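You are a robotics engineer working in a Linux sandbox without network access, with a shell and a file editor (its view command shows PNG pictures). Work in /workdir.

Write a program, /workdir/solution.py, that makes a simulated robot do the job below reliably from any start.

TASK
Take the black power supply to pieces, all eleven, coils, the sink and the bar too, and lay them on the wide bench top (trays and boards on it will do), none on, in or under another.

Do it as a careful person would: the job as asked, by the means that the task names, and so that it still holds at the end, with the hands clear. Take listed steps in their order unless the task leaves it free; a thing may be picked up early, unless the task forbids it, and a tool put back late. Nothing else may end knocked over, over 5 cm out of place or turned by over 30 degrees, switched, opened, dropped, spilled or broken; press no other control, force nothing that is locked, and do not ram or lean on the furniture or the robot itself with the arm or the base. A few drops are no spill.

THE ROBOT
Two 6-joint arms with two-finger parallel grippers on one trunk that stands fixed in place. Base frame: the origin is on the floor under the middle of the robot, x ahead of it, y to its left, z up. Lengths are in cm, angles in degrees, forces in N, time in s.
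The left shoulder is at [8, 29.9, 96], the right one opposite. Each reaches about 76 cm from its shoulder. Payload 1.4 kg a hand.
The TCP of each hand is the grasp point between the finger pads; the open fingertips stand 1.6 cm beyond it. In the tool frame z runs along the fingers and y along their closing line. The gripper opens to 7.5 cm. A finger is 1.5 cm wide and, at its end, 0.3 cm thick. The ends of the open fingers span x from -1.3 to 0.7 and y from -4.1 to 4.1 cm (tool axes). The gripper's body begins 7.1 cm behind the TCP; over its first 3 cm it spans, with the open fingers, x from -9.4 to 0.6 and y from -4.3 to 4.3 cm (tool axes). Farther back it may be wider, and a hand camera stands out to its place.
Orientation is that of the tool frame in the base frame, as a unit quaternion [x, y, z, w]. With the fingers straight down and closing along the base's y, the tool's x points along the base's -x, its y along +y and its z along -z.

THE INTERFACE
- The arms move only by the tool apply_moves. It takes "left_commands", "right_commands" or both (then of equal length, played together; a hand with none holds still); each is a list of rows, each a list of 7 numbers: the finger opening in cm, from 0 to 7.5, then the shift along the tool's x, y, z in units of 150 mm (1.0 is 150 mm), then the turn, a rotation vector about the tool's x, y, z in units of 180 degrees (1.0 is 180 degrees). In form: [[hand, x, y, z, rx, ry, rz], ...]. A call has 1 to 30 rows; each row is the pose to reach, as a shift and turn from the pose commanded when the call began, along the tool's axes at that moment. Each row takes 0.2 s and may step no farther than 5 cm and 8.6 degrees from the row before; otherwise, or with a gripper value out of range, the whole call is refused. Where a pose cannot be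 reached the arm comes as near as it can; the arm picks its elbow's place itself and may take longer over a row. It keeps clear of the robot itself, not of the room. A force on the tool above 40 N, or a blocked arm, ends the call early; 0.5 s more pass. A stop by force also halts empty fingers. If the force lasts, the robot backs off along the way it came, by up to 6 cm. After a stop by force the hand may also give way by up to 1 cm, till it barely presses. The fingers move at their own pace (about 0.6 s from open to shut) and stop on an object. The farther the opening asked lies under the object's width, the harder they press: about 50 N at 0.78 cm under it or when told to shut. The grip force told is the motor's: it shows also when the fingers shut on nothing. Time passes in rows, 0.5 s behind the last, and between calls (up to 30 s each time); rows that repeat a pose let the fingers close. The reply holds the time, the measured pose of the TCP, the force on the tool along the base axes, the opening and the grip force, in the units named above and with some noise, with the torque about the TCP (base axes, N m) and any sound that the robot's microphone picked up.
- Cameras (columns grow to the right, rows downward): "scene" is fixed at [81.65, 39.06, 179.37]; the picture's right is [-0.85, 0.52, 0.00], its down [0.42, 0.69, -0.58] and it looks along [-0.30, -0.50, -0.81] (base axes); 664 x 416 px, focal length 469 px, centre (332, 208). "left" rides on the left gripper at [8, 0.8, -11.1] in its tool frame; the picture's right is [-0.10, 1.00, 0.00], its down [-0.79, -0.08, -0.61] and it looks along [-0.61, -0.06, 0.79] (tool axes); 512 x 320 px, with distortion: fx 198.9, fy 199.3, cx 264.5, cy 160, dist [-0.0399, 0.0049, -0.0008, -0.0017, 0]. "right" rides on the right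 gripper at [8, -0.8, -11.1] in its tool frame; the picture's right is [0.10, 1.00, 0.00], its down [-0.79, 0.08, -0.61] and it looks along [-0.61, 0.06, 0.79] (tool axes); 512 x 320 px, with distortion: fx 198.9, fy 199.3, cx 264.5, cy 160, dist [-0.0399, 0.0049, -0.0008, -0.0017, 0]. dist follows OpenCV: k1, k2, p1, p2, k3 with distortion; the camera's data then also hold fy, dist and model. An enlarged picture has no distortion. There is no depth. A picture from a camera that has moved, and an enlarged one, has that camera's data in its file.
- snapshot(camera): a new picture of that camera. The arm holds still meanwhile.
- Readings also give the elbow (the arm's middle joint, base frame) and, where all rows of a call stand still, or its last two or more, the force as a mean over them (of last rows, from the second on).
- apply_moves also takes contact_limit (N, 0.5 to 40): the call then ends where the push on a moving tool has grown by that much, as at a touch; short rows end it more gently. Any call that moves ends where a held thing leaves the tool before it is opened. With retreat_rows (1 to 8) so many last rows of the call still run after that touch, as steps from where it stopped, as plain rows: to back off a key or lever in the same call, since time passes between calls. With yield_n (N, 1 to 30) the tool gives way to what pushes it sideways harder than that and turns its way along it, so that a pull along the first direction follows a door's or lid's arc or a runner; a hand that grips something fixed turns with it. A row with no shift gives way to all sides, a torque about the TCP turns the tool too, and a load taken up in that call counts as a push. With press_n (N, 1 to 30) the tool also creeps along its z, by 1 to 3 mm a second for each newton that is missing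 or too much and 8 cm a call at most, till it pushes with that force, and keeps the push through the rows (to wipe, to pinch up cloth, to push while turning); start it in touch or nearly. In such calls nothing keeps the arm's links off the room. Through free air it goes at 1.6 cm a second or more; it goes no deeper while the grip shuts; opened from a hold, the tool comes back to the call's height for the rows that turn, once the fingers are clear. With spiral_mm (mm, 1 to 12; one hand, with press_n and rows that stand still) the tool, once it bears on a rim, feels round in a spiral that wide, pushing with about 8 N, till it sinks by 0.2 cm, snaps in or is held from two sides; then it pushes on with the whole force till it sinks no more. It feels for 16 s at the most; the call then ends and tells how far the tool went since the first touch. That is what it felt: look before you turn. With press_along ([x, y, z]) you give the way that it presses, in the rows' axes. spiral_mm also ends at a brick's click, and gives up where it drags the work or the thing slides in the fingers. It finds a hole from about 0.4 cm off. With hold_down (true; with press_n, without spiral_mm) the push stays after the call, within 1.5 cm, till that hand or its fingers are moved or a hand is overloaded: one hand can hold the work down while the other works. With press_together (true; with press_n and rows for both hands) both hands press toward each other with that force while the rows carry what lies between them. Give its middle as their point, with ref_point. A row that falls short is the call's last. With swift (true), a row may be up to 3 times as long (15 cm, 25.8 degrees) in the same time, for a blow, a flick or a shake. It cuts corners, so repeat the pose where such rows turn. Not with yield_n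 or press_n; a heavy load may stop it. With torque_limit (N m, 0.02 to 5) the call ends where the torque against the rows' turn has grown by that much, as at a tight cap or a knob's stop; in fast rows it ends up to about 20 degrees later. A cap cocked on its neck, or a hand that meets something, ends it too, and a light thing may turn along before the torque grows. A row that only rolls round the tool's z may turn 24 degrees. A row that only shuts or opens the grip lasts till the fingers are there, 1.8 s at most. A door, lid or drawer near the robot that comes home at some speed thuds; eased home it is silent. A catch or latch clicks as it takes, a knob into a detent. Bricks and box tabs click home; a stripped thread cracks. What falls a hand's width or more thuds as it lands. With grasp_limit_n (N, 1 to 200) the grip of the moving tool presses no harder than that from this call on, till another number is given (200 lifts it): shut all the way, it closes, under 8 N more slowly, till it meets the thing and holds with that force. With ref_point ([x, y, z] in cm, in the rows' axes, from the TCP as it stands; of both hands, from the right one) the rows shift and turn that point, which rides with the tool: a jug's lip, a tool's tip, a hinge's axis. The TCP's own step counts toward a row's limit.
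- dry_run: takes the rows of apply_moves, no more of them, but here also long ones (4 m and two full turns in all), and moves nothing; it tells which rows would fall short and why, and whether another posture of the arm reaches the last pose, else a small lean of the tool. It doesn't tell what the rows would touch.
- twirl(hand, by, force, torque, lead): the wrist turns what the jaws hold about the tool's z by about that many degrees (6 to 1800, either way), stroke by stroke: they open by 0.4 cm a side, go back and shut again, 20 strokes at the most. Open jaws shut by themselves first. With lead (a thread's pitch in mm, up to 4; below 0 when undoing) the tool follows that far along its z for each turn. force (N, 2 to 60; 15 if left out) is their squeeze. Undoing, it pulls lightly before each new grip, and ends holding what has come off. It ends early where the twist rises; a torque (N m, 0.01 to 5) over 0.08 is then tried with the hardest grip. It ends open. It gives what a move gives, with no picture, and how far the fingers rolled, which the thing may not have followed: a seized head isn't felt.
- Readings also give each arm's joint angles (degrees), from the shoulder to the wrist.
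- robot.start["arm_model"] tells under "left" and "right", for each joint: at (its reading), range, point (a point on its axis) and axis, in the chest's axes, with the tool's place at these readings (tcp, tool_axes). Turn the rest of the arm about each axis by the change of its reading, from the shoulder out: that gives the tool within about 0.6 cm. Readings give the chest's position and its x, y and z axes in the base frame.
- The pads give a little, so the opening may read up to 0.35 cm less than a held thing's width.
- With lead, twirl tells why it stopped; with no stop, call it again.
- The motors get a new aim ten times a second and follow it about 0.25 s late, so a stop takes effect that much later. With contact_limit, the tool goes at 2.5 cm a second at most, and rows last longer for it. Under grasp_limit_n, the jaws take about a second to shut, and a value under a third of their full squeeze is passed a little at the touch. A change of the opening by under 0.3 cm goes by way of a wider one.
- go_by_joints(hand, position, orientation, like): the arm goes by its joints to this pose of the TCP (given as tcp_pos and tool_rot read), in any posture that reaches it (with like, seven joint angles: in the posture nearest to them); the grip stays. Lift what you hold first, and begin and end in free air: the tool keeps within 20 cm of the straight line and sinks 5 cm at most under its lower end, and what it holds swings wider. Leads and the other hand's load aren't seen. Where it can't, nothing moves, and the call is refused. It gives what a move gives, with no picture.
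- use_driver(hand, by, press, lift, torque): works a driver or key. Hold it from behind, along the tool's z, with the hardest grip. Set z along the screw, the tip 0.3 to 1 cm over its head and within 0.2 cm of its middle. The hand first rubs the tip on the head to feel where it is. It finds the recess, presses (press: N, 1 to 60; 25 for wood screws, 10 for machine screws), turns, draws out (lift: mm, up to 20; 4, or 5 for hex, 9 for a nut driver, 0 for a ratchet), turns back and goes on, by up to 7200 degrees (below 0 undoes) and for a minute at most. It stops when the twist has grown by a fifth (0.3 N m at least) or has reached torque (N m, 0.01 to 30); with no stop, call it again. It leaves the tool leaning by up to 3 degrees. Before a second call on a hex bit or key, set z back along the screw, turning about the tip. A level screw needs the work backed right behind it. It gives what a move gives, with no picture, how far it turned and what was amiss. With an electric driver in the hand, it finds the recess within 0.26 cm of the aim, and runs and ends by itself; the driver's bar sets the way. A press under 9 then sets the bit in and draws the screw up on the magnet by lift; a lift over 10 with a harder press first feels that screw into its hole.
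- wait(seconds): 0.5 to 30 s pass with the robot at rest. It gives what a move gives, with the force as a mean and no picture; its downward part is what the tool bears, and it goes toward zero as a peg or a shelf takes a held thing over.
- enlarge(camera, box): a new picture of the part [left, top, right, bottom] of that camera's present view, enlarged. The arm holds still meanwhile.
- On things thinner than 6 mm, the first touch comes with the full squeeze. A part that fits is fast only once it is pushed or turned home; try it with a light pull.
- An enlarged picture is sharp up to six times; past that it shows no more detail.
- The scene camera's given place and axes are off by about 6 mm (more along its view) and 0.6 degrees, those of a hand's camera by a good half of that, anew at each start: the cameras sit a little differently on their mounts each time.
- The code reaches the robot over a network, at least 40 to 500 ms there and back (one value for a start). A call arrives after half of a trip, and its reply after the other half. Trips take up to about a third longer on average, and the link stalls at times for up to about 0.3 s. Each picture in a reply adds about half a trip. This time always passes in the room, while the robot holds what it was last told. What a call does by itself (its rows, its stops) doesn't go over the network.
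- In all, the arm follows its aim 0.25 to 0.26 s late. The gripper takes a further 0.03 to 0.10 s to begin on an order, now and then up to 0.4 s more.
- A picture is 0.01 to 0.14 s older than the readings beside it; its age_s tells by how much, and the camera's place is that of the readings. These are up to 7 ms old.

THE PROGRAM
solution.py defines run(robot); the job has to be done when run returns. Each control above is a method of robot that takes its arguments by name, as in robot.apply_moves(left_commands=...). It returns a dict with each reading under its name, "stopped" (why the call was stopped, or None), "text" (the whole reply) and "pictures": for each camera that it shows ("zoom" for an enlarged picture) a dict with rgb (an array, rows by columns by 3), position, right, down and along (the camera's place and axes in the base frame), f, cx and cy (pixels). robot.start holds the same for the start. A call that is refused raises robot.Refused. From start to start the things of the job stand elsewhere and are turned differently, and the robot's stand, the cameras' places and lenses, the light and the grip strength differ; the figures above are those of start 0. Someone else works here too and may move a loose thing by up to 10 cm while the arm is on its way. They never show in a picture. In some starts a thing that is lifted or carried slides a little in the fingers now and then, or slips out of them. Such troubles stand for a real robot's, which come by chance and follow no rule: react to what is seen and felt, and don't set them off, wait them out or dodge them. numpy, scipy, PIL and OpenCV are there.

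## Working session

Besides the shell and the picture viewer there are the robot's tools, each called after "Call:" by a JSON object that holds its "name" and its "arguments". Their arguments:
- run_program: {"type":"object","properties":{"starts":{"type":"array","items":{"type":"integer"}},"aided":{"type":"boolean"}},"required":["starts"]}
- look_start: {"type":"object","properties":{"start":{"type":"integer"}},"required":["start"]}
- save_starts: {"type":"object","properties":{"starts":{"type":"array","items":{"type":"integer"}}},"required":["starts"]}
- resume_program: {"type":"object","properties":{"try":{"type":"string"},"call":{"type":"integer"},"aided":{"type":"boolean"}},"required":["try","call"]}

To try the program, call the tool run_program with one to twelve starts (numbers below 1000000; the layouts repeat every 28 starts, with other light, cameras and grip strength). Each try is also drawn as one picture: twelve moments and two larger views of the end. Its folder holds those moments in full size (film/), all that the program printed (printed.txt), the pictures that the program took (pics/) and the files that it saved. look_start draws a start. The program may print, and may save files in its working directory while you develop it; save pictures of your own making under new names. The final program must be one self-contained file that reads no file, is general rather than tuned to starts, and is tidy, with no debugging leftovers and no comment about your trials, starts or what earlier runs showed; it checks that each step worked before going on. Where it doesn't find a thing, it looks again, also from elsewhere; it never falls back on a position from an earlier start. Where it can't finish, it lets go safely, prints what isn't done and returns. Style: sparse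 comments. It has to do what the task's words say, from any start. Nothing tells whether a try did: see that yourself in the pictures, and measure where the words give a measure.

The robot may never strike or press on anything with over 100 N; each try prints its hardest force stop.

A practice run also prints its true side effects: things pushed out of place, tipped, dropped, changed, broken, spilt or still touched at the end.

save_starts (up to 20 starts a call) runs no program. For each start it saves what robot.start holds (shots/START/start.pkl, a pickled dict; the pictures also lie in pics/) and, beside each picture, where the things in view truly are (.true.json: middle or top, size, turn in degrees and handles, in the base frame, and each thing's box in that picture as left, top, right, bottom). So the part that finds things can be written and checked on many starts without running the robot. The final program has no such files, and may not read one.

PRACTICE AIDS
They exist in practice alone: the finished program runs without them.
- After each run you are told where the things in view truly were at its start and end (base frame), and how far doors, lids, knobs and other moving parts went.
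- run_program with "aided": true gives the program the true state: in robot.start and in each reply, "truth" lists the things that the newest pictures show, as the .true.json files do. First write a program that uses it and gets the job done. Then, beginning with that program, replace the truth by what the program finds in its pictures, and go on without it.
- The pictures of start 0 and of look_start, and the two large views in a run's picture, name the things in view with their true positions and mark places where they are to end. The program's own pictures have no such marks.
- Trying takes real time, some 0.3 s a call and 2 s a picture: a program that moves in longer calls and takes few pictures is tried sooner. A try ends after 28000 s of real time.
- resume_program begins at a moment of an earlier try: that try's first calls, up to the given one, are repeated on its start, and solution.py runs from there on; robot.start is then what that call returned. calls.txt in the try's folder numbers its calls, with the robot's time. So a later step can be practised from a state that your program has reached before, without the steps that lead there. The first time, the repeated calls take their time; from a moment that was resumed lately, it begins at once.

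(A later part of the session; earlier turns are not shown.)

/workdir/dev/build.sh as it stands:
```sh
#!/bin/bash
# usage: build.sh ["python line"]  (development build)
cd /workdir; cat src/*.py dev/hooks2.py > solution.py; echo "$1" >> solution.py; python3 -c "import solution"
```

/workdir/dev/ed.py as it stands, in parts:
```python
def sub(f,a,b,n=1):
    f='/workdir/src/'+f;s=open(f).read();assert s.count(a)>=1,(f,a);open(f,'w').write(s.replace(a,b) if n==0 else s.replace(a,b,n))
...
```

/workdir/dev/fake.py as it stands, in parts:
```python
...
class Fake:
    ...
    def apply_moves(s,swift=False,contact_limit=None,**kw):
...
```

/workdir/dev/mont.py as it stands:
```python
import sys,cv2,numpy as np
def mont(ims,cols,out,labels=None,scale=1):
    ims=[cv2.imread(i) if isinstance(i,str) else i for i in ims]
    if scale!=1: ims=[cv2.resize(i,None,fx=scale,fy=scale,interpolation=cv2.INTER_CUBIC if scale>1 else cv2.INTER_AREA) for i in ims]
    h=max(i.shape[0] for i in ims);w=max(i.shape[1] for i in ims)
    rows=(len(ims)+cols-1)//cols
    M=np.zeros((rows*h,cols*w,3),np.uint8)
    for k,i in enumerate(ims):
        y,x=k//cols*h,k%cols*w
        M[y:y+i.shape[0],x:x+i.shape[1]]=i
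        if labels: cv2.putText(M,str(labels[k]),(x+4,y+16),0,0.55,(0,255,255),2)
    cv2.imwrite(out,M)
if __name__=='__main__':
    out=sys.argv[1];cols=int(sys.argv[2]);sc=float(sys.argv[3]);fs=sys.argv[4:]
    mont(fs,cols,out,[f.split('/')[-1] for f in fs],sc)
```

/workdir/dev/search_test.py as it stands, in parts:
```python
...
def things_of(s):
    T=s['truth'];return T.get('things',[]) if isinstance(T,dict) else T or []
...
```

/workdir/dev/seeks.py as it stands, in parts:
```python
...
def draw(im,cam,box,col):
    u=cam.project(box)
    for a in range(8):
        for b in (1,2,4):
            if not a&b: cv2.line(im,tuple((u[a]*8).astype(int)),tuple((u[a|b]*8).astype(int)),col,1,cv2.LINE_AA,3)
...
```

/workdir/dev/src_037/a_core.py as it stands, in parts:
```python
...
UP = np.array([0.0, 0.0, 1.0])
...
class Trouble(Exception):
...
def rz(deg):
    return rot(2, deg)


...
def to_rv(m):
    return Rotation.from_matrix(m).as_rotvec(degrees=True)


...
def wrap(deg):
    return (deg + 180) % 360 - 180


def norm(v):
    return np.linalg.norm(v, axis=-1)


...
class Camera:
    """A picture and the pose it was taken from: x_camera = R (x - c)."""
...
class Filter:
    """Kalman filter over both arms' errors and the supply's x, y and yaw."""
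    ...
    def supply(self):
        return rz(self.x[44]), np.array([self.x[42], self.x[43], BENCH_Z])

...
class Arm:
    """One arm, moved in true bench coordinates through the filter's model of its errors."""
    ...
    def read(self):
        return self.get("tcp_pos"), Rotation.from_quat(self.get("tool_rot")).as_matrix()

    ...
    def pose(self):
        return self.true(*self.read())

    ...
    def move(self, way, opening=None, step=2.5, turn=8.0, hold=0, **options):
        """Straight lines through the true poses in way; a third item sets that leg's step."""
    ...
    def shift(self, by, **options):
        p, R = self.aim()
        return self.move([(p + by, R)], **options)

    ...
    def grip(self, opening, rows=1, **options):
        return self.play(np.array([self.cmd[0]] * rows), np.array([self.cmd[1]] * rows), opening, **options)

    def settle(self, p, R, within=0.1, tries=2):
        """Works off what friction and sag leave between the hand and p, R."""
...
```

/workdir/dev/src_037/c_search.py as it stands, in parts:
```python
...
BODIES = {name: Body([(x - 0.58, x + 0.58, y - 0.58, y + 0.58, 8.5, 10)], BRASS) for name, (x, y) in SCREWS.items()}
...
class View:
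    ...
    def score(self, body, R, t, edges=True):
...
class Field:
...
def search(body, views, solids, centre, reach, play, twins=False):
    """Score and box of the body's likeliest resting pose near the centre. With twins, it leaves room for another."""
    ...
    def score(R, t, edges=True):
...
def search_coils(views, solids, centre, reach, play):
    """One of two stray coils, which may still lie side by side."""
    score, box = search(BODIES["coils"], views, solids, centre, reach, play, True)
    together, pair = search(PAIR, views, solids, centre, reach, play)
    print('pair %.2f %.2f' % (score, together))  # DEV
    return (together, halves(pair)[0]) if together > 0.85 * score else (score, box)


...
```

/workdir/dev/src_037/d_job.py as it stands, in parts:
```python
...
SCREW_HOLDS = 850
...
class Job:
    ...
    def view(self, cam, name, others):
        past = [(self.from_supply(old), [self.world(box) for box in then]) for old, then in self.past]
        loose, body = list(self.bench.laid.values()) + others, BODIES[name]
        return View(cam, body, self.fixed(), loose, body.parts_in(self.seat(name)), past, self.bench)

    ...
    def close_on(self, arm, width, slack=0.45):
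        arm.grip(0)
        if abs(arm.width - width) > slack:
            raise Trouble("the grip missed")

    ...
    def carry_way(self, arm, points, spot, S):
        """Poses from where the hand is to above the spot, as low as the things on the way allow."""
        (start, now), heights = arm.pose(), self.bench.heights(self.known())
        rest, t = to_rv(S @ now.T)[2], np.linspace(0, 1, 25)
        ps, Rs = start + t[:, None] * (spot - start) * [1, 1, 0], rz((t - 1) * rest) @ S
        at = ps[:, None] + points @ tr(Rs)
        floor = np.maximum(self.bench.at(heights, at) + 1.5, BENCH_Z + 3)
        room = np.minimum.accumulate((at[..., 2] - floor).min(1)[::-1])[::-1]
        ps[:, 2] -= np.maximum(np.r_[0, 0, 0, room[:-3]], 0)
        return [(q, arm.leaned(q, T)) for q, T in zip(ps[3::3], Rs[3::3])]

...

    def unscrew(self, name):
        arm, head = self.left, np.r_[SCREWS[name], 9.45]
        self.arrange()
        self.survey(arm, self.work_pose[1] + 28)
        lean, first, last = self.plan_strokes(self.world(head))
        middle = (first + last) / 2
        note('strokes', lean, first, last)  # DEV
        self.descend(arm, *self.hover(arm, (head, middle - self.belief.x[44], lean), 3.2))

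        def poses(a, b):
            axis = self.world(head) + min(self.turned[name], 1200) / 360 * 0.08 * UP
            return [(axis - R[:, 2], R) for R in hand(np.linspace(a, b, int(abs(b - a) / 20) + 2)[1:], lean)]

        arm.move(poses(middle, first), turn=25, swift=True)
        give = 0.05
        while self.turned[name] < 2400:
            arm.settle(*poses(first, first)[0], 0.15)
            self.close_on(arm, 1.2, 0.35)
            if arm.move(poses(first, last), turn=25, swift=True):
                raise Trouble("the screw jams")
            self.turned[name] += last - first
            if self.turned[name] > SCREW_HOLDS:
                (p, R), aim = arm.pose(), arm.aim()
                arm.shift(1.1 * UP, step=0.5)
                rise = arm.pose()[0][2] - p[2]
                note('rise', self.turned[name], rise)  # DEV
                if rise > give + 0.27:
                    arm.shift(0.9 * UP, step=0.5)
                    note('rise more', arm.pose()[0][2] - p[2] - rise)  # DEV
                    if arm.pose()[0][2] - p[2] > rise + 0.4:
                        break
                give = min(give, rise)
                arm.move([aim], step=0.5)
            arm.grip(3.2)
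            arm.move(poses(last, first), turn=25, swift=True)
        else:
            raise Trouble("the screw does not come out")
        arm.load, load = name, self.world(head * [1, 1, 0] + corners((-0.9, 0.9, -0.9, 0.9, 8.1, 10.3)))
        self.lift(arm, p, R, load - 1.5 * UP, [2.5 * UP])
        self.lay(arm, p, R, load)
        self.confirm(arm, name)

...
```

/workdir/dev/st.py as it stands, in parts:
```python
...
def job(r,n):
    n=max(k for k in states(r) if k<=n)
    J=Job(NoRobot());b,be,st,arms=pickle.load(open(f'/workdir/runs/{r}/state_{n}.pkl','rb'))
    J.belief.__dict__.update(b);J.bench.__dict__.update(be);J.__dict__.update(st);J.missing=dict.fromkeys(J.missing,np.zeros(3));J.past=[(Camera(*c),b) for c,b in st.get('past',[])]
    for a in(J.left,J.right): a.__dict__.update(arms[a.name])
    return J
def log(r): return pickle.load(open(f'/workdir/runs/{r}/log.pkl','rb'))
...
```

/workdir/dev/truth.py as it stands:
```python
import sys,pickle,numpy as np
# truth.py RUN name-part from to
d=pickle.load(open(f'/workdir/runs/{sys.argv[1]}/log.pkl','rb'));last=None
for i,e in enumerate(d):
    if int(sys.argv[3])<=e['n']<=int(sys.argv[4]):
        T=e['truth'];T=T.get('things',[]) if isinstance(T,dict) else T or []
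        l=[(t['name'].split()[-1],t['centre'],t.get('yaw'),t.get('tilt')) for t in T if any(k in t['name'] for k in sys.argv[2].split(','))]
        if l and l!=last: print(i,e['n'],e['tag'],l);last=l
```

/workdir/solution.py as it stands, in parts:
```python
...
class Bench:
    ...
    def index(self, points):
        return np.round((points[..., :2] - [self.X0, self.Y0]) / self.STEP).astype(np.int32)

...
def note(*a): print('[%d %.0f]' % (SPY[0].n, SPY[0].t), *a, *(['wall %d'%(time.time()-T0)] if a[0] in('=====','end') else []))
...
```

```bash
cd /workdir; cat dev/ed.py; python3 - <<'E'
import sys;sys.path.insert(0,'dev')
from ed import *
s=open('src/d_job.py').read()
a=s.index("        give = 0.05\n");b=s.index("            arm.grip(3.2)\n")
s=s[:a]+'''        while self.turned[name] < 2400:
            arm.settle(*poses(first, first)[0], 0.15)
            self.close_on(arm, 1.2, 0.35)
            if arm.move(poses(first, last), turn=25, swift=True):
                raise Trouble("the screw jams")
            self.turned[name] += last - first
            p, R = arm.aim()
            if self.turned[name] > SCREW_HOLDS and self.comes_up(arm):
                break
'''+s[b:]
s=s.replace('''    def unscrew(self, name):
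''','''    def comes_up(self, arm):
        """Tries what is held with a light pull, and goes back where it is still fast."""
        aim = arm.aim()
        for by, least in ((1.1, 0.32), (0.9, 0.4)):
            height = min(arm.pose()[0][2], arm.aim()[0][2] + 0.1)
            arm.shift(by * UP, step=0.5)
            note('rise', by, arm.pose()[0][2] - height)  # DEV
            if arm.pose()[0][2] < height + least:
                arm.move([aim], step=0.5)
                return False
        return True

    def unscrew(self, name):
''')
open('src/d_job.py','w').write(s)
E
ls runs | wc -l
cat src/a_core.py | grep -v '# DEV$' > solution.py; cat >> solution.py <<'E'

def run(robot):
    import glob
    k=len(glob.glob('/workdir/runs/*_start305'))-3
    first,drop=[(12,None),(12,None),(12,5),(12,8),(12,11),(None,5),(None,8),(None,11),(0,5),(0,8),(0,11),(0,None)][k]
    f=Filter();arm=Arm(robot,'right',f);arm.other=Arm(robot,'left',f);arm.opening=0
    p,R=arm.pose()
    d=np.arange(1,15)*2.4
    turn=np.interp(d,(0,58),(0,-80)) if first is None else np.interp(d,(0,7,15,58),(0,first,first,-80))
    ps=p+d[:,None]*[.07,-1,0];Rs=rz(turn)@R
    rows=np.c_[np.where(d>(drop or 99),5,0),(ps-p)@R/15,to_rv(R.T@Rs)/180]
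    r=robot.apply_moves(right_commands=rows.tolist())
    print(first,drop,r['stopped'],r['right_tcp_pos'])
    robot.wait(seconds=2)
E
```

```text
def sub(f,a,b,n=1):
    f='/workdir/src/'+f;s=open(f).read();assert s.count(a)>=1,(f,a);open(f,'w').write(s.replace(a,b) if n==0 else s.replace(a,b,n))
def between(f,a,b,new):
    f='/workdir/src/'+f;s=open(f).read();i=s.index(a);j=s.index(b,i) if b else len(s);open(f,'w').write(s[:i]+new+s[j:])
A,B,C,D='a_core.py','b_vision.py','c_bench.py','d_job.py'
166
```

Call:
{"name": "resume_program", "arguments": {"try": "037_start305", "call": 177}}

```text
start 305: the program ran to its end; ended at 300 s after 2 calls; force stops 0; side effects: none; picture: runs/041_start305/film.png
truly, at the start (base frame, cm): wide bench top top [60.0, -17.0, 76.0], turned -90.0 degrees; black supply chassis middle [54.0, 8.0, 80.1], turned -100.0 degrees; dusty supply fan middle [49.1, 11.9, 80.2], turned -100.0 degrees; black supply hood middle [54.0, 8.0, 81.4], turned -100.0 degrees; brass hood screw middle [61.0, 11.8, 84.9], turned -100.0 degrees; brass hood screw middle [47.0, 4.1, 84.9], turned -100.0 degrees
truly, at the end (base frame, cm): black supply chassis middle [48.7, 3.5, 80.1], turned -98.0 degrees; supply circuit board middle [50.7, 3.2, 78.7], turned -98.0 degrees; comb heat sink middle [50.1, -0.9, 79.4], turned -98.0 degrees; dusty supply fan middle [43.7, 7.2, 80.2], turned -98.0 degrees; taped choke coil middle [44.7, 0.9, 79.3], turned -98.0 degrees; taped choke coil middle [44.4, -1.5, 79.3], turned -98.0 degrees; leaved steel bar middle [44.6, -0.3, 81.9], turned -98.0 degrees; black supply hood middle [48.9, -8.1, 84.5], turned -86.0 degrees; brass hood screw middle [59.1, 42.4, 77.1], turned 23.0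 degrees; brass hood screw middle [53.8, 42.3, 77.1], turned 161.0 degrees; thumb screw middle [74.2, 0.0, 84.9], turned -90.0 degrees; pliers middle [75.4, -27.8, 76.8], turned -15.0 degrees; supply hood middle [80.0, -5.0, 80.4], turned -90.0 degrees; dead supply board middle [79.5, -5.0, 79.2], turned -90.0 degrees; choke core middle [70.5, -39.7, 77.8], turned -125.0 degrees; copper coil middle [71.6, -38.9, 77.8], turned -125.0 degrees
12 None stopped in row 10 (right hand): the held thing left the tool; the commanded pose is now the measured one [50.32, -15.28, 98.35]
```

Call:
{"name": "resume_program", "arguments": {"try": "037_start305", "call": 177}}

```text
start 305: the program ran to its end; ended at 301 s after 2 calls; force stops 0; side effects: none; picture: runs/042_start305/film.png
truly, at the start (base frame, cm): wide bench top top [60.0, -17.0, 76.0], turned -90.0 degrees; black supply chassis middle [54.0, 8.0, 80.1], turned -100.0 degrees; dusty supply fan middle [49.1, 11.9, 80.2], turned -100.0 degrees; black supply hood middle [54.0, 8.0, 81.4], turned -100.0 degrees; brass hood screw middle [61.0, 11.8, 84.9], turned -100.0 degrees; brass hood screw middle [47.0, 4.1, 84.9], turned -100.0 degrees
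truly, at the end (base frame, cm): wide bench top top [60.0, -17.0, 76.0], turned -90.0 degrees; black supply chassis middle [48.7, 3.5, 80.1], turned -97.0 degrees; supply circuit board middle [50.7, 3.2, 78.7], turned -97.0 degrees; comb heat sink middle [50.2, -0.9, 79.4], turned -97.0 degrees; dusty supply fan middle [43.7, 7.2, 80.2], turned -97.0 degrees; taped choke coil middle [44.8, 1.0, 79.3], turned -97.0 degrees; leaved steel bar middle [44.6, -0.3, 81.9], turned -97.0 degrees; black supply hood middle [46.1, -1.3, 84.4], turned -101.0 degrees; brass hood screw middle [59.1, 42.4, 77.1], turned 23.0 degrees; brass hood screw middle [53.8, 42.3, 77.1], turned 161.0 degrees; choke core middle [70.5, -39.7, 77.8], turned -125.0 degrees; copper coil middle [70.2, -41.0, 77.8], turned -125.0 degrees; copper coil middle [71.6, -38.9, 77.8], turned -125.0 degrees; pliers middle [75.4, -27.8, 76.8], turned -15.0 degrees; copper coil middle [71.5, -47.9, 77.8], turned -70.0 degrees; choke core middle [71.5, -49.2, 77.8], turned -70.0 degrees
12 5 None [51.29, -29.8, 98.23]
```

Call:
{"name": "resume_program", "arguments": {"try": "037_start305", "call": 177}}

```text
start 305: the program ran to its end; ended at 301 s after 2 calls; force stops 0; side effects: none; picture: runs/043_start305/film.png
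truly, at the start (base frame, cm): wide bench top top [60.0, -17.0, 76.0], turned -90.0 degrees; black supply chassis middle [54.0, 8.0, 80.1], turned -100.0 degrees; dusty supply fan middle [49.1, 11.9, 80.2], turned -100.0 degrees; black supply hood middle [54.0, 8.0, 81.4], turned -100.0 degrees; brass hood screw middle [61.0, 11.8, 84.9], turned -100.0 degrees; brass hood screw middle [47.0, 4.1, 84.9], turned -100.0 degrees
truly, at the end (base frame, cm): wide bench top top [60.0, -17.0, 76.0], turned -90.0 degrees; black supply chassis middle [48.7, 3.5, 80.1], turned -97.0 degrees; supply circuit board middle [50.7, 3.2, 78.7], turned -97.0 degrees; comb heat sink middle [50.2, -0.9, 79.4], turned -97.0 degrees; dusty supply fan middle [43.7, 7.2, 80.2], turned -97.0 degrees; taped choke coil middle [44.8, 0.9, 79.3], turned -97.0 degrees; leaved steel bar middle [44.6, -0.3, 81.9], turned -97.0 degrees; black supply hood middle [46.8, -1.9, 84.4], turned -91.0 degrees; brass hood screw middle [59.1, 42.4, 77.1], turned 23.0 degrees; brass hood screw middle [53.8, 42.3, 77.1], turned 161.0 degrees; choke core middle [70.5, -39.7, 77.8], turned -125.0 degrees; copper coil middle [70.2, -41.0, 77.8], turned -125.0 degrees; copper coil middle [71.6, -38.9, 77.8], turned -125.0 degrees; pliers middle [75.4, -27.8, 76.8], turned -15.0 degrees; copper coil middle [71.5, -47.9, 77.8], turned -70.0 degrees; choke core middle [71.5, -49.2, 77.8], turned -70.0 degrees
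12 8 None [51.24, -29.92, 98.11]
```

Call:
{"name": "resume_program", "arguments": {"try": "037_start305", "call": 177}}

```text
start 305: the program ran to its end; ended at 301 s after 2 calls; force stops 0; side effects: none; picture: runs/044_start305/film.png
truly, at the start (base frame, cm): wide bench top top [60.0, -17.0, 76.0], turned -90.0 degrees; black supply chassis middle [54.0, 8.0, 80.1], turned -100.0 degrees; dusty supply fan middle [49.1, 11.9, 80.2], turned -100.0 degrees; black supply hood middle [54.0, 8.0, 81.4], turned -100.0 degrees; brass hood screw middle [61.0, 11.8, 84.9], turned -100.0 degrees; brass hood screw middle [47.0, 4.1, 84.9], turned -100.0 degrees
truly, at the end (base frame, cm): black supply chassis middle [48.6, 3.5, 80.1], turned -98.0 degrees; supply circuit board middle [50.6, 3.2, 78.7], turned -98.0 degrees; comb heat sink middle [50.0, -1.0, 79.4], turned -98.0 degrees; dusty supply fan middle [43.6, 7.2, 80.2], turned -98.0 degrees; taped choke coil middle [44.6, 1.0, 79.3], turned -98.0 degrees; taped choke coil middle [44.3, -1.5, 79.3], turned -98.0 degrees; leaved steel bar middle [44.5, -0.3, 81.9], turned -98.0 degrees; black supply hood middle [48.1, -8.5, 84.5], turned -90.0 degrees; brass hood screw middle [59.1, 42.4, 77.1], turned 23.0 degrees; brass hood screw middle [53.8, 42.3, 77.1], turned 161.0 degrees; choke core middle [70.5, -39.7, 77.8], turned -125.0 degrees; copper coil middle [70.2, -41.0, 77.8], turned -125.0 degrees; copper coil middle [71.6, -38.9, 77.8], turned -125.0 degrees; pliers middle [75.4, -27.8, 76.8], turned -15.0 degrees; copper coil middle [71.5, -47.9, 77.8], turned -70.0 degrees; choke core middle [71.5, -49.2, 77.8], turned -70.0 degrees
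12 11 None [51.39, -30.1, 98.33]
```

```bash
cd /workdir; python3 - <<'E'
s=open('solution.py').read()
a=s.index("    first,drop=[");b=s.index("    f=Filter();arm")
s=s[:a]+"    first,step=[(12,2.7),(12,3.0),(5,2.4),(5,2.7),(5,3.0),(5,1.9),(5,1.3),(None,2.4)][k-5];drop=None\n"+s[b:]
s=s.replace("np.arange(1,15)*2.4","np.arange(1,15)*step").replace("print(first,drop","print(first,step")
open('solution.py','w').write(s)
E
```

```text
(no output)
```

Call:
{"name": "resume_program", "arguments": {"try": "037_start305", "call": 177}}

```text
start 305: the program ran to its end; ended at 300 s after 2 calls; force stops 0; side effects: st hood on the floor; picture: runs/045_start305/film.png
truly, at the start (base frame, cm): wide bench top top [60.0, -17.0, 76.0], turned -90.0 degrees; black supply chassis middle [54.0, 8.0, 80.1], turned -100.0 degrees; dusty supply fan middle [49.1, 11.9, 80.2], turned -100.0 degrees; black supply hood middle [54.0, 8.0, 81.4], turned -100.0 degrees; brass hood screw middle [61.0, 11.8, 84.9], turned -100.0 degrees; brass hood screw middle [47.0, 4.1, 84.9], turned -100.0 degrees
truly, at the end (base frame, cm): wide bench top top [60.0, -17.0, 76.0], turned -90.0 degrees; black supply chassis middle [48.7, 3.5, 80.1], turned -97.0 degrees; supply circuit board middle [50.7, 3.2, 78.7], turned -97.0 degrees; comb heat sink middle [50.2, -0.9, 79.4], turned -97.0 degrees; dusty supply fan middle [43.7, 7.2, 80.2], turned -97.0 degrees; taped choke coil middle [44.8, 0.9, 79.3], turned -97.0 degrees; taped choke coil middle [44.4, -1.5, 79.3], turned -97.0 degrees; leaved steel bar middle [44.6, -0.3, 81.9], turned -97.0 degrees; black supply hood middle [-21.0, -44.4, 5.0], turned 88.0 degrees; brass hood screw middle [59.1, 42.4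, 77.1], turned 23.0 degrees; brass hood screw middle [53.8, 42.3, 77.1], turned 161.0 degrees; thumb screw middle [74.2, 0.0, 84.9], turned -90.0 degrees; pliers middle [75.4, -27.8, 76.8], turned -15.0 degrees; supply hood middle [80.0, -5.0, 80.4], turned -90.0 degrees; choke core middle [70.5, -39.7, 77.8], turned -125.0 degrees; copper coil middle [71.6, -38.9, 77.8], turned -125.0 degrees
12 2.7 stopped in row 10 (right hand): the held thing left the tool; the commanded pose is now the measured one [50.46, -16.92, 98.3]
```

Call:
{"name": "resume_program", "arguments": {"try": "037_start305", "call": 177}}

```text
start 305: the program ran to its end; ended at 300 s after 2 calls; force stops 0; side effects: none; picture: runs/046_start305/film.png
truly, at the start (base frame, cm): wide bench top top [60.0, -17.0, 76.0], turned -90.0 degrees; black supply chassis middle [54.0, 8.0, 80.1], turned -100.0 degrees; dusty supply fan middle [49.1, 11.9, 80.2], turned -100.0 degrees; black supply hood middle [54.0, 8.0, 81.4], turned -100.0 degrees; brass hood screw middle [61.0, 11.8, 84.9], turned -100.0 degrees; brass hood screw middle [47.0, 4.1, 84.9], turned -100.0 degrees
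truly, at the end (base frame, cm): black supply chassis middle [48.7, 3.5, 80.1], turned -97.0 degrees; supply circuit board middle [50.7, 3.2, 78.7], turned -97.0 degrees; comb heat sink middle [50.2, -0.9, 79.4], turned -97.0 degrees; dusty supply fan middle [43.7, 7.2, 80.2], turned -97.0 degrees; taped choke coil middle [44.8, 0.9, 79.3], turned -97.0 degrees; taped choke coil middle [44.4, -1.5, 79.3], turned -97.0 degrees; leaved steel bar middle [44.6, -0.3, 81.9], turned -97.0 degrees; black supply hood middle [54.2, -7.0, 84.5], turned -72.0 degrees; brass hood screw middle [59.1, 42.4, 77.1], turned 23.0 degrees; brass hood screw middle [53.8, 42.3, 77.1], turned 161.0 degrees; thumb screw middle [74.2, 0.0, 84.9], turned -90.0 degrees; pliers middle [75.4, -27.8, 76.8], turned -15.0 degrees; choke core middle [70.5, -39.7, 77.8], turned -125.0 degrees; supply hood middle [80.0, -5.0, 80.4], turned -90.0 degrees; copper coil middle [71.6, -38.9, 77.8], turned -125.0 degrees; copper coil middle [70.2, -41.0, 77.8], turned -125.0 degrees
12 3.0 stopped in row 9 (right hand): the held thing left the tool; the commanded pose is now the measured one [50.65, -18.37, 98.31]
```

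Call:
{"name": "resume_program", "arguments": {"try": "037_start305", "call": 177}}

```text
start 305: the program ran to its end; ended at 300 s after 2 calls; force stops 0; side effects: none; picture: runs/047_start305/film.png
truly, at the start (base frame, cm): wide bench top top [60.0, -17.0, 76.0], turned -90.0 degrees; black supply chassis middle [54.0, 8.0, 80.1], turned -100.0 degrees; dusty supply fan middle [49.1, 11.9, 80.2], turned -100.0 degrees; black supply hood middle [54.0, 8.0, 81.4], turned -100.0 degrees; brass hood screw middle [61.0, 11.8, 84.9], turned -100.0 degrees; brass hood screw middle [47.0, 4.1, 84.9], turned -100.0 degrees
truly, at the end (base frame, cm): wide bench top top [60.0, -17.0, 76.0], turned -90.0 degrees; black supply chassis middle [48.7, 3.5, 80.1], turned -97.0 degrees; supply circuit board middle [50.7, 3.2, 78.7], turned -97.0 degrees; comb heat sink middle [50.2, -0.9, 79.4], turned -97.0 degrees; dusty supply fan middle [43.7, 7.2, 80.2], turned -97.0 degrees; taped choke coil middle [44.8, 0.9, 79.3], turned -97.0 degrees; taped choke coil middle [44.4, -1.5, 79.3], turned -97.0 degrees; leaved steel bar middle [44.6, -0.3, 81.9], turned -97.0 degrees; black supply hood middle [45.3, -31.3, 81.0], turned 92.0 degrees; brass hood screw middle [59.1, 42.4, 77.1], turned 23.0 degrees; brass hood screw middle [53.8, 42.3, 77.1], turned 161.0 degrees; thumb screw middle [74.2, 0.0, 84.9], turned -90.0 degrees; pliers middle [75.4, -27.8, 76.8], turned -15.0 degrees; supply hood middle [80.0, -5.0, 80.4], turned -90.0 degrees; dead supply board middle [79.5, -5.0, 79.2], turned -90.0 degrees; choke core middle [70.5, -39.7, 77.8], turned -125.0 degrees
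5 2.4 stopped in row 10 (right hand): the held thing left the tool; the commanded pose is now the measured one [50.34, -15.29, 98.17]
```

Call:
{"name": "resume_program", "arguments": {"try": "037_start305", "call": 177}}

```text
start 305: the program ran to its end; ended at 300 s after 2 calls; force stops 0; side effects: none; picture: runs/048_start305/film.png
truly, at the start (base frame, cm): wide bench top top [60.0, -17.0, 76.0], turned -90.0 degrees; black supply chassis middle [54.0, 8.0, 80.1], turned -100.0 degrees; dusty supply fan middle [49.1, 11.9, 80.2], turned -100.0 degrees; black supply hood middle [54.0, 8.0, 81.4], turned -100.0 degrees; brass hood screw middle [61.0, 11.8, 84.9], turned -100.0 degrees; brass hood screw middle [47.0, 4.1, 84.9], turned -100.0 degrees
truly, at the end (base frame, cm): wide bench top top [60.0, -17.0, 76.0], turned -90.0 degrees; black supply chassis middle [48.7, 3.5, 80.1], turned -97.0 degrees; supply circuit board middle [50.7, 3.2, 78.7], turned -97.0 degrees; comb heat sink middle [50.2, -0.9, 79.4], turned -97.0 degrees; dusty supply fan middle [43.7, 7.2, 80.2], turned -97.0 degrees; taped choke coil middle [44.8, 0.9, 79.3], turned -97.0 degrees; taped choke coil middle [44.4, -1.5, 79.3], turned -97.0 degrees; leaved steel bar middle [44.6, -0.3, 81.9], turned -97.0 degrees; black supply hood middle [50.1, -28.0, 81.0], turned 98.0 degrees; brass hood screw middle [59.1, 42.4, 77.1], turned 23.0 degrees; brass hood screw middle [53.8, 42.3, 77.1], turned 161.0 degrees; thumb screw middle [74.2, 0.0, 84.9], turned -90.0 degrees; pliers middle [75.4, -27.8, 76.8], turned -15.0 degrees; supply hood middle [80.0, -5.0, 80.4], turned -90.0 degrees; choke core middle [70.5, -39.7, 77.8], turned -125.0 degrees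; copper coil middle [71.6, -38.9, 77.8], turned -125.0 degrees
5 2.7 stopped in row 10 (right hand): the held thing left the tool; the commanded pose is now the measured one [50.44, -16.96, 98.3]
```

Call:
{"name": "resume_program", "arguments": {"try": "037_start305", "call": 177}}

```text
start 305: the program ran to its end; ended at 300 s after 2 calls; force stops 0; side effects: none; picture: runs/049_start305/film.png
truly, at the start (base frame, cm): wide bench top top [60.0, -17.0, 76.0], turned -90.0 degrees; black supply chassis middle [54.0, 8.0, 80.1], turned -100.0 degrees; dusty supply fan middle [49.1, 11.9, 80.2], turned -100.0 degrees; black supply hood middle [54.0, 8.0, 81.4], turned -100.0 degrees; brass hood screw middle [61.0, 11.8, 84.9], turned -100.0 degrees; brass hood screw middle [47.0, 4.1, 84.9], turned -100.0 degrees
truly, at the end (base frame, cm): black supply chassis middle [48.7, 3.5, 80.1], turned -98.0 degrees; supply circuit board middle [50.7, 3.2, 78.7], turned -98.0 degrees; comb heat sink middle [50.2, -0.9, 79.4], turned -98.0 degrees; dusty supply fan middle [43.7, 7.2, 80.2], turned -98.0 degrees; taped choke coil middle [44.8, 0.9, 79.3], turned -98.0 degrees; taped choke coil middle [44.4, -1.5, 79.3], turned -98.0 degrees; leaved steel bar middle [44.6, -0.3, 81.9], turned -98.0 degrees; black supply hood middle [55.1, -5.9, 84.5], turned -89.0 degrees; brass hood screw middle [59.1, 42.4, 77.1], turned 23.0 degrees; brass hood screw middle [53.8, 42.3, 77.1], turned 161.0 degrees; thumb screw middle [74.2, 0.0, 84.9], turned -90.0 degrees; pliers middle [75.4, -27.8, 76.8], turned -15.0 degrees; choke core middle [70.5, -39.7, 77.8], turned -125.0 degrees; copper coil middle [71.6, -38.9, 77.8], turned -125.0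 degrees; copper coil middle [70.2, -41.0, 77.8], turned -125.0 degrees; supply hood middle [80.0, -5.0, 80.4], turned -90.0 degrees
5 3.0 stopped in row 10 (right hand): the held thing left the tool; the commanded pose is now the measured one [50.59, -19.19, 98.18]
```

```bash
cd /workdir; python3 - <<'E'
import sys;sys.path.insert(0,'dev')
from ed import *
sub(D,'''        ps, Rs = start + t[:, None] * (spot - start) * [1, 1, 0], rz((t - 1) * rest) @ S
''','''        turns, square = t * rest, wrap(-90 - self.belief.x[44])
        if arm.load == "hood" and not self.astray:  # It stays square to the bench's edge till it is past the chassis.
            turns = np.interp(t, (0, 0.125, 0.375, 1), (0, square, square, rest))
        ps, Rs = start + t[:, None] * (spot - start) * [1, 1, 0], rz(turns - rest) @ S
''')
E
dev/build.sh ""; cat dev/tale.sh; dev/tale.sh runs/036_start243 | cut -c1-190 | tail -32; cat dev/seeks.py | head -50
```

```text
#!/bin/bash
for s in "$@"; do echo == $s; grep -E "TROUBLE|DROP|seek|pick |push|pressed again|stopped.*(40 N|left the)|renewed True|snap" /workdir/runs/$s/printed.txt | sed -E "s/\['step.*//; s/ along .*//; s/; the commanded.*//; s/ \[[^]]*\]$//; s/^\[([0-9]+) [0-9]+\]/\1/; s/seek ([a-z ]+) (left|right) \[[^]]*\]/seek/" | cut -c1-85 | tr -s ' ' | tr '\n' '|'; echo; done
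== runs/036_start243

import sys;sys.path.insert(0,'/workdir/dev')
from st import *
from mont import mont
def draw(im,cam,box,col):
    u=cam.project(box)
    for a in range(8):
        for b in (1,2,4):
            if not a&b: cv2.line(im,tuple((u[a]*8).astype(int)),tuple((u[a|b]*8).astype(int)),col,1,cv2.LINE_AA,3)
if __name__=='__main__':
  ims=[];lab=[]
  for a in sys.argv[3:]:
    r,ns=a.split(':');d=log(r)
    for n in map(int,ns.split(',')):
        for e in [e for e in d if e['n']==n]:
            cam=Camera(e['pic'],*(e['args'][1:3] if 'args' in e else e['cam']));im=e['pic']['rgb'][...,::-1].copy()
            for b in e.get('boxes',[]): draw(im,cam,b,(0,255,0))
            ims.append(im);lab.append(f"{r} {n} {e['tag']}")
  mont(ims,int(sys.argv[1]),'/workdir/viz/a.png',lab,float(sys.argv[2]))grep: /workdir/runs/runs/036_start243/printed.txt: No such file or directory
```

```bash
cd /workdir; dev/tale.sh 036_start243 036_start244 036_start238; cat dev/st.py; cat dev/reg.py | head -60
```

```text
== 036_start243
77 DROP far screw|80 TROUBLE it slipped |95 seek 13 1.04 [49.12 6.13 85.48]|104 seek 4 1.16 [49.14 6.08 85.43]|319 DROP coils|322 TROUBLE it slipped |340 seek 13 -0.09 [37.31 -0.9 82.11]|346 seek 13 -0.25 [ 60.76 -10.46 77.15]|355 seek 13 -0.15 [36.9 1.45 82.07]|364 seek 13 -0.04 [37.15 0.73 80.73]|373 seek 13 -0.11 [39.47 -3.44 77.91]|379 seek 13 -0.53 [36.77 -5.51 79.36]|385 seek 13 0.11 [ 58.49 -23.8 78.05]|385 TROUBLE put off coils|
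== 036_start244
241 DROP bar|244 TROUBLE it slipped |262 seek 13 1.22 [46.32 7.57 76.86]|271 seek 4 2.29 [46.28 7.61 76.74]|271 pick bar left -4.1 pad|346 DROP coils|349 TROUBLE it slipped |366 seek 13 1.57 [45.71 6.92 79.91]|375 seek 4 1.65 [45.61 7.12 77.84]|384 seek 13 0.70 [45.7 6.7 80.18]|393 seek 4 0.97 [45.96 6.27 80.27]|393 pick second coil left 1.0 pad|402 TROUBLE the grip missed |417 seek 4 1.64 [45.67 7.41 77.34]|426 seek 4 1.05 [45.88 6.4 79.64]|426 pick second coil left -0.3 pad|436 TROUBLE the grip missed |450 seek 4 1.69 [46.07 6.88 79.78]|459 seek 4 0.72 [44.98 6.29 82.12]|468 seek 13 0.45 [45.86 7.06 77.47]|477 seek 4 0.58 [44.9 6.48 82.07]|477 pick second coil left 0.8 pad|487 TROUBLE the grip missed |501 seek 4 1.71 [45.75 7.22 79.73]|510 seek 4 0.79 [44.79 6.34 82.05]|519 seek 13 0.43 [44.48 7.36 82.02]|528 seek 4 0.83 [44.94 6.48 82.13]|528 pick second coil left 0.6 pad|538 TROUBLE the grip missed |552 seek 4 1.72 [46.09 7.12 79.86]|561 seek 4 0.74 [44.73 6.39 82.22]|570 seek 13 0.43 [46.01 7.33 77.5 ]|579 seek 4 0.55 [44.62 6.41 82.17]|579 pick second coil left -0.3 pad|587 TROUBLE the grip missed |601 seek 4 1.76 [46.07 6.86 80.14]|610 seek 4 0.60 [44.55 6.7 82.57]|619 seek 13 0.58 [45.84 7.36 77.8 ]|628 seek 4 0.49 [45.9 7.15 77.48]|628 pick second coil left -7.6 pad|659 seek 13 1.19 [46.48 5.3 78.73]|668 seek 4 1.42 [46.47 5.12 78.37]|668 push coils [ 2.89 -1.42 4.91] [-9.11 -1.42 4.91]|693 seek 13 2.30 [46.94 12.58 77.76]|700 TROUBLE time|
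== 036_start238
165 DROP near screw|168 TROUBLE it slipped |183 seek 13 0.96 [39.28 4.3 76.62]|192 seek 13 0.70 [39.17 4.21 76.61]|201 seek 4 0.99 [39.21 4.22 76.6 ]|202 TROUBLE it cannot be got at |214 seek 4 1.07 [39.18 4.22 76.62]|214 push near screw [ -5.29 -10.75 2.27] [-4.04 -8.58 2.27]|236 seek 13 0.49 [39.4 4.01 76.62]|245 seek 4 0.77 [39.29 4.05 76.62]|246 TROUBLE it cannot be got at |258 seek 4 0.81 [39.26 4.02 76.61]|267 seek 13 0.65 [39.25 3.97 76.66]|276 seek 13 0.59 [39.18 4.02 76.62]|285 seek 4 0.79 [39.29 4.03 76.59]|286 TROUBLE it cannot be got at |298 seek 4 0.81 [39.32 4.01 76.59]|307 seek 13 0.69 [39.2 4. 76.64]|316 seek 13 0.47 [39.24 4.01 76.61]|325 seek 4 0.83 [39.24 4.03 76.61]|326 TROUBLE it cannot be got at |338 seek 4 0.77 [39.31 4.03 76.62]|347 seek 13 0.57 [39.28 4. 76.73]|356 seek 13 0.55 [39.43 3.97 76.65]|365 seek 4 0.79 [39.26 4.03 76.61]|366 TROUBLE it cannot be got at |378 seek 4 0.88 [39.25 4.07 76.61]|387 seek 13 0.83 [39.3 4. 76.64]|396 seek 13 0.62 [39.24 3.99 76.68]|405 seek 4 0.75 [39.27 4.03 76.68]|406 TROUBLE it cannot be got at |418 seek 4 0.80 [39.35 4.06 76.57]|427 seek 13 0.89 [39.32 4.1 76.7 ]|436 seek 13 0.53 [39.33 4.11 76.65]|445 seek 4 0.78 [39.31 4.1 76.59]|445 TROUBLE put off near screw|
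import sys,pickle,glob,re
sys.path[:0]=['/workdir','/workdir/dev']
from solution import *
import solution as S
class NoRobot:
    start=dict(left_tcp_pos=[30,30,99],right_tcp_pos=[30,-30,99],left_tool_rot=[0,1,0,0],right_tool_rot=[0,1,0,0])
def states(r): return sorted(int(re.findall(r'(\d+)\.pkl',f)[0]) for f in glob.glob(f'/workdir/runs/{r}/state_*.pkl'))
def job(r,n):
    n=max(k for k in states(r) if k<=n)
    J=Job(NoRobot());b,be,st,arms=pickle.load(open(f'/workdir/runs/{r}/state_{n}.pkl','rb'))
    J.belief.__dict__.update(b);J.bench.__dict__.update(be);J.__dict__.update(st);J.missing=dict.fromkeys(J.missing,np.zeros(3));J.past=[(Camera(*c),b) for c,b in st.get('past',[])]
    for a in(J.left,J.right): a.__dict__.update(arms[a.name])
    return J
def log(r): return pickle.load(open(f'/workdir/runs/{r}/log.pkl','rb'))
def things_of(s):
    T=s['truth'];return T.get('things',[]) if isinstance(T,dict) else T or []
import sys;sys.path.insert(0,'/workdir/dev')
from seeks import *
# reg.py RUN:n,n : register pictures
ims=[];lab=[]
for a in sys.argv[1:]:
    r,ns=a.split(':');d=log(r)
    for n in map(int,ns.split(',')):
        for e in [e for e in d if e['n']==n and 'boxes' in e]:
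            cam=Camera(e['pic'],*(e['args'][1:3] if 'args' in e else e['cam']));im=e['pic']['rgb'][...,::-1].copy()
            for b in e['boxes']: draw(im,cam,b,(0,255,0))
            ims.append(cv2.resize(im,(512,320)));lab.append(f'{r} {n}')
mont(ims,3,'/workdir/viz/a.png',lab,1)
```

```bash
cd /workdir; python3 dev/reg.py 036_start243:340 036_start244:510 036_start238:214; grep -A3 "DROP coils" runs/036_start243/printed.txt | cut -c1-200;  python3 dev/truth.py 036_start243 "taped,leaved steel core,chassis" 334 340 | tail -3 | cut -c1-400; python3 dev/truth.py 036_start244 "taped,chassis" 505 510 | tail -1 | cut -c1-400;python3 dev/truth.py 036_start238 "brass,chassis" 208 214 | tail -2 | cut -c1-400
```

```text
[319 539] DROP coils [36.82 -2.24 84.67]
[322 543] >> stopped in row 2 (left hand): the force on the tool changed by as much as was asked; the commanded pose now lies on the row's line, as far along as the tool got
[322 543] TROUBLE it slipped ['step:2006', 'take_out:1681', 'lift:1499', 'check_hold:1339'] w 0.0 0.0
coils: it slipped
63 336 sight [('chassis', [41.3, 1.7, 80.1], -94.0, 0), ('core', [37.3, -2.3, 78.8], -94.0, 0), ('coil', [37.5, -1.1, 79.3], -96.0, 0), ('coil', [37.3, -3.6, 79.4], -95.0, 0)]
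134 506 sight [('chassis', [48.9, 6.4, 80.1], -96.0, 0), ('coil', [45.4, 8.3, 78.0], -94.0, 0), ('coil', [45.9, 5.8, 78.5], -93.0, 15)]
34 210 sight [('chassis', [44.6, -0.9, 80.1], -97.0, 0), ('screw', [55.4, 48.2, 77.1], 72.0, 0), ('screw', [37.3, 4.0, 77.1], 92.0, 180)]
```

View /workdir/viz/a.png

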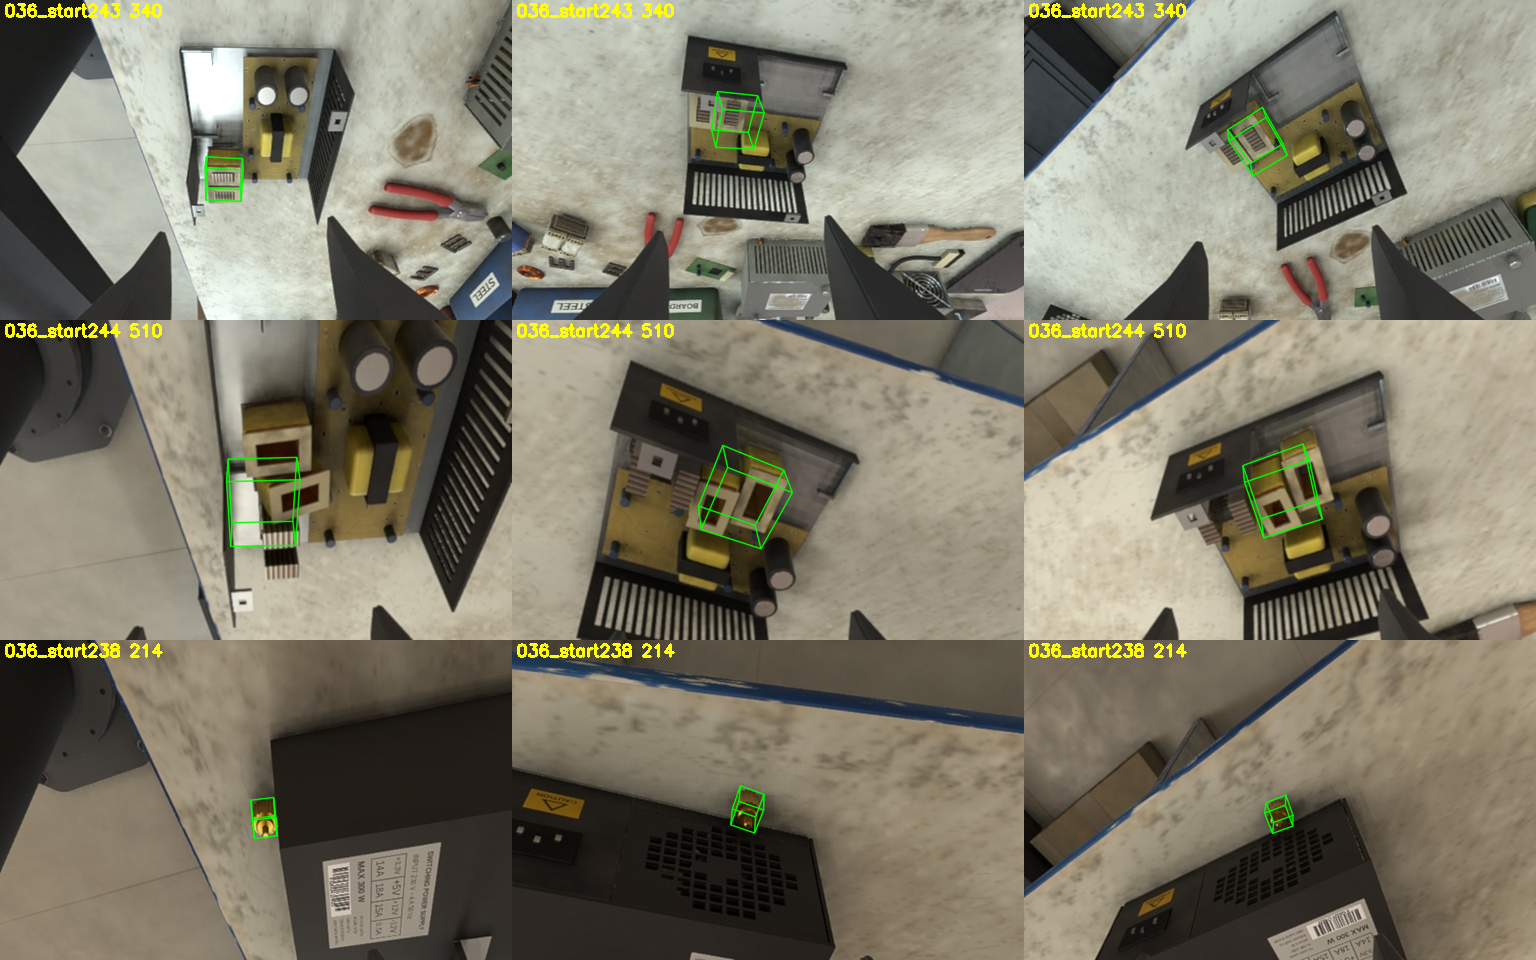

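```bash
cd /workdir; cat dev/odds.py; ls dev; nproc; grep -l "DROP coils" runs/*/printed.txt; grep -n "PIECES = " -A12 src/*.py | cut -c1-150
```

```text
import sys,time;sys.path.insert(0,'/workdir/dev')
from seeks import *
# odds.py [-s] RUN:n ... : the logged seek again, with its odds maps
ims=[];again='-s' in sys.argv
for a in [a for a in sys.argv[1:] if a!='-s']:
    r,n=a.split(':');J=job(r,int(n)-1);d=log(r);es=[e for e in d if e['n']==int(n) and e['tag']=='seek'];J.belief.x=es[0]['x']
    name,_,_,solids,centre,reach=es[0]['args'];others=solids[len(J.solids()):]
    vs=[J.view(Camera(e['pic'],*e['args'][1:3]),name,others) for e in es];bs=es[0]['boxes']
    key={'coils':'coil','second coil':'coil','board':'circuit','hood':'black supply hood','far screw':'brass','near screw':'brass'}.get(name,name)
    tru={tuple(t['centre']):(t['yaw'],t['tilt']) for e in d if abs(e['n']-int(n))<12 for t in things_of(e) if key in t['name']}
    ch=[t['centre'] for e in d[::-1] if e['n']<=int(n) for t in things_of(e) if 'chassis' in t['name']][0];off=np.r_[J.belief.x[42:44]-ch[:2],0]
    if again:
        s,box=search(vs,solids,centre,reach,name=='coils' and 'second coil' in J.astray and not others);bs=BODIES[name].parts_in(box);print(a,name,'%.2f'%s,box.mean(0),box_axes(box)[0][:,2])
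    print('   truth',[(np.array(k)+off,v) for k,v in tru.items()])
    for v in vs:
        im=v.cam.pic['rgb'][...,::-1].copy()
        for b in bs: draw(im,v.cam,b,(0,255,0))
        ims+=[im,cv2.cvtColor(cv2.resize(((v.odds[0]+2)*63).astype(np.uint8),None,fx=2,fy=2),cv2.COLOR_GRAY2BGR)]
mont(ims,6,'/workdir/viz/a.png',None,0.6)
base.py
build.sh
cal1.py
cal2.py
calrun.py
colours.py
crops.py
d.txt
d35.txt
downs.py
drops.py
ed.py
ends.py
fake.py
fake_extra.py
final.sh
final_031.py
final_037.py
fits.py
g1.py
g2.py
h_stroke.py
hooks.py
hooks2.py
inner.py
kin.py
lay.py
lib0.py
m1.py
m2.py
m3.py
map.py
maps.py
mem_test.py
mk.py
mont.py
odds.py
one.py
ov.py
p1.py
phantoms.py
picks.py
rec.sh
rec2.sh
reg.py
regs.py
res.sh
search_proto.py
search_test.py
seeks.py
seg.sh
shape.py
show.py
src_018
src_022
src_024
src_029
src_031
src_037
src_before_recovery
src_old
st.py
story.sh
strays.py
tale.sh
tips.py
tips2.py
tr.sh
truth.py
util.py
v1.py
vis0.py
x1.py
x2.py
x3.py
x4.py
x5.py
x6.py
x7.py
x8.py
xlib.py
xlook.py
2
runs/021_start17/printed.txt
runs/021_start26/printed.txt
runs/024_start2/printed.txt
runs/025_start1/printed.txt
runs/025_start14/printed.txt
runs/025_start22/printed.txt
runs/025_start9/printed.txt
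runs/029_start107/printed.txt
runs/030_start110/printed.txt
runs/035_start224/printed.txt
runs/035_start226/printed.txt
runs/035_start230/printed.txt
runs/036_start240/printed.txt
runs/036_start243/printed.txt
runs/036_start244/printed.txt
src/b_vision.py:72:PIECES = {
src/b_vision.py-73-    "fan": [(-6.9, 0.9, -6.65, -4.35, 0.2, 8.15)],
src/b_vision.py-74-    "bar": [(2.35, 6.25, -4.7, -2.5, 5.1, 6.5)],
src/b_vision.py-75-    "sink": [(3.6, 4.8, -0.6, 4.6, 1, 5.8)],
src/b_vision.py-76-    "coils": [(1.85, 4.25, -5.4, -1.8, 1.4, 5.1), (4.35, 6.75, -5.4, -1.8, 1.4, 5.1)],
src/b_vision.py-77-    "core": [(2.35, 6.25, -4.7, -2.5, 0.2, 1.4), (2.4, 3.6, -4.7, -2.5, 1.4, 5.1), (5, 6.2, -4.7, -2.5, 1.4, 5.1)],
src/b_vision.py-78-    "board": [(-6.8, 6.8, -1.4, 5.4, 0.84, 1), (-1.7, 1.7, 1.4, 2.6, 1, 4.1), (-1.3, 1.3, 0.4, 3.6, 1.4, 3.7)],
src/b_vision.py-79-}
src/b_vision.py-80-CAPS = [(-5.1, 0.6), (-5.1, 3.4)]
src/b_vision.py-81-SMALL_CAPS = [(x - 0.28, x + 0.28, y - 0.28, y + 0.28, 1, 2.25)
src/b_vision.py-82-              for x, y in ((-3, -0.5), (2.6, -0.55), (6, 0), (6, 4.2), (-2.8, 4.4))]
src/b_vision.py-83-
src/b_vision.py-84-
```

```bash
cd /workdir; cat > dev/coils.py <<'E'
import sys,time;sys.path.insert(0,'/workdir/dev')
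from seeks import *
# first close seek of stray coils, again: both coils from the same pictures
ims=[]
for r in sys.argv[1:]:
    r,*k=r.split(':');d=log(r);ns=sorted({e['n'] for e in d if e['tag']=='seek' and e['args'][0]=='coils' and (e['args'][5]==4 or '243' in r)})
    for n in [ns[int(i)] for i in k or [0]]:
        J=job(r,n-1);es=[e for e in d if e['n']==n and e['tag']=='seek'];J.belief.x=es[0]['x']
        name,_,_,solids,centre,reach=es[0]['args'];play=es[0]['play'];cams=[Camera(e['pic'],*e['args'][1:3]) for e in es]
        tru={tuple(t['centre']):(t['yaw'],t['tilt']) for e in d if 0<=n-e['n']<9 for t in things_of(e) if 'taped' in t['name']}
        ch=[t['centre'] for e in d[::-1] if e['n']<=n for t in things_of(e) if 'chassis' in t['name']][0];off=np.r_[J.belief.x[42:44]-ch[:2],0]
        T=np.array(list(tru))+off
        vs=[J.view(c,name,[]) for c in cams]
        seat=[np.mean([v.score(BODIES[m],J.belief.supply[0][None],J.seat(m).mean(0)[None]) for v in vs]) for m in('coils','second coil')]
        s,a=search_coils(vs,J.solids(),centre,reach,play)
        s2,b=search(BODIES['second coil'],[J.view(c,'second coil',[a]) for c in cams],J.solids()+[a],centre,max(reach,6),play)
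        print(r,n,'seat',np.array(seat),'| %.2f miss %.1f | %.2f miss %.1f'%(s,norm(T-a.mean(0)).min(),s2,norm(T-b.mean(0)).min()),'apart %.1f'%norm(T[0]-T[-1]),list(tru.values()))
        for c in cams:
            im=c.pic['rgb'][...,::-1].copy();draw(im,c,a,(0,255,0));draw(im,c,b,(0,0,255));ims.append(cv2.resize(im,(320,200),interpolation=cv2.INTER_AREA))
mont(ims,6,'/workdir/viz/a.png',None,1)
E
time python3 dev/coils.py 036_start243 036_start244:0:1:2:3 036_start240 035_start224 035_start226 030_start110 029_start107 2>&1 | grep -v '^pair'
```

```text
036_start243 340 seat [ 0.5  -0.01] | -0.09 miss 2.9 | -0.29 miss 2.1 apart 2.5 [(-96.0, 0), (-95.0, 0)]
036_start244 375 seat [-0.45 -0.66] | 1.65 miss 0.8 | 0.97 miss 2.5 apart 2.9 [(-90.0, 0), (-97.0, 20)]
036_start244 417 seat [-0.46 -0.62] | 1.64 miss 0.8 | 1.00 miss 1.5 apart 2.9 [(-88.0, 0), (-96.0, 18)]
036_start244 450 seat [-0.43 -0.58] | 1.69 miss 1.9 | 0.57 miss 4.1 apart 2.6 [(-94.0, 0), (-93.0, 15)]
036_start244 501 seat [-0.42 -0.64] | 1.71 miss 1.8 | 0.69 miss 4.2 apart 2.6 [(-94.0, 0), (-93.0, 15)]
036_start240 335 seat [-0.77 -0.52] | 1.67 miss 0.3 | -0.30 miss 11.5 apart 14.2 [(159.0, 90), (-6.0, 90)]
035_start224 296 seat [-0.46 -0.29] | 1.63 miss 0.3 | 0.80 miss 0.2 apart 3.2 [(-60.0, 90), (39.0, 90)]
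035_start226 292 seat [-0.97 -0.7 ] | 1.66 miss 2.5 | 0.73 miss 1.2 apart 3.9 [(-95.0, 23), (-108.0, 0)]
Traceback (most recent call last):
  File "/workdir/dev/coils.py", line 6, in <module>
    r,*k=r.split(':');d=log(r);ns=sorted({e['n'] for e in d if e['tag']=='seek' and e['args'][0]=='coils' and (e['args'][5]==4 or '243' in r)})
                        ~~~^^^
  File "/workdir/dev/st.py", line 14, in log
    def log(r): return pickle.load(open(f'/workdir/runs/{r}/log.pkl','rb'))
                                   ~~~~^^^^^^^^^^^^^^^^^^^^^^^^^^^^^^^^^^^
FileNotFoundError: [Errno 2] No such file or directory: '/workdir/runs/030_start110/log.pkl'
real	2m29.810s
user	2m47.050s
sys	0m2.263s
```

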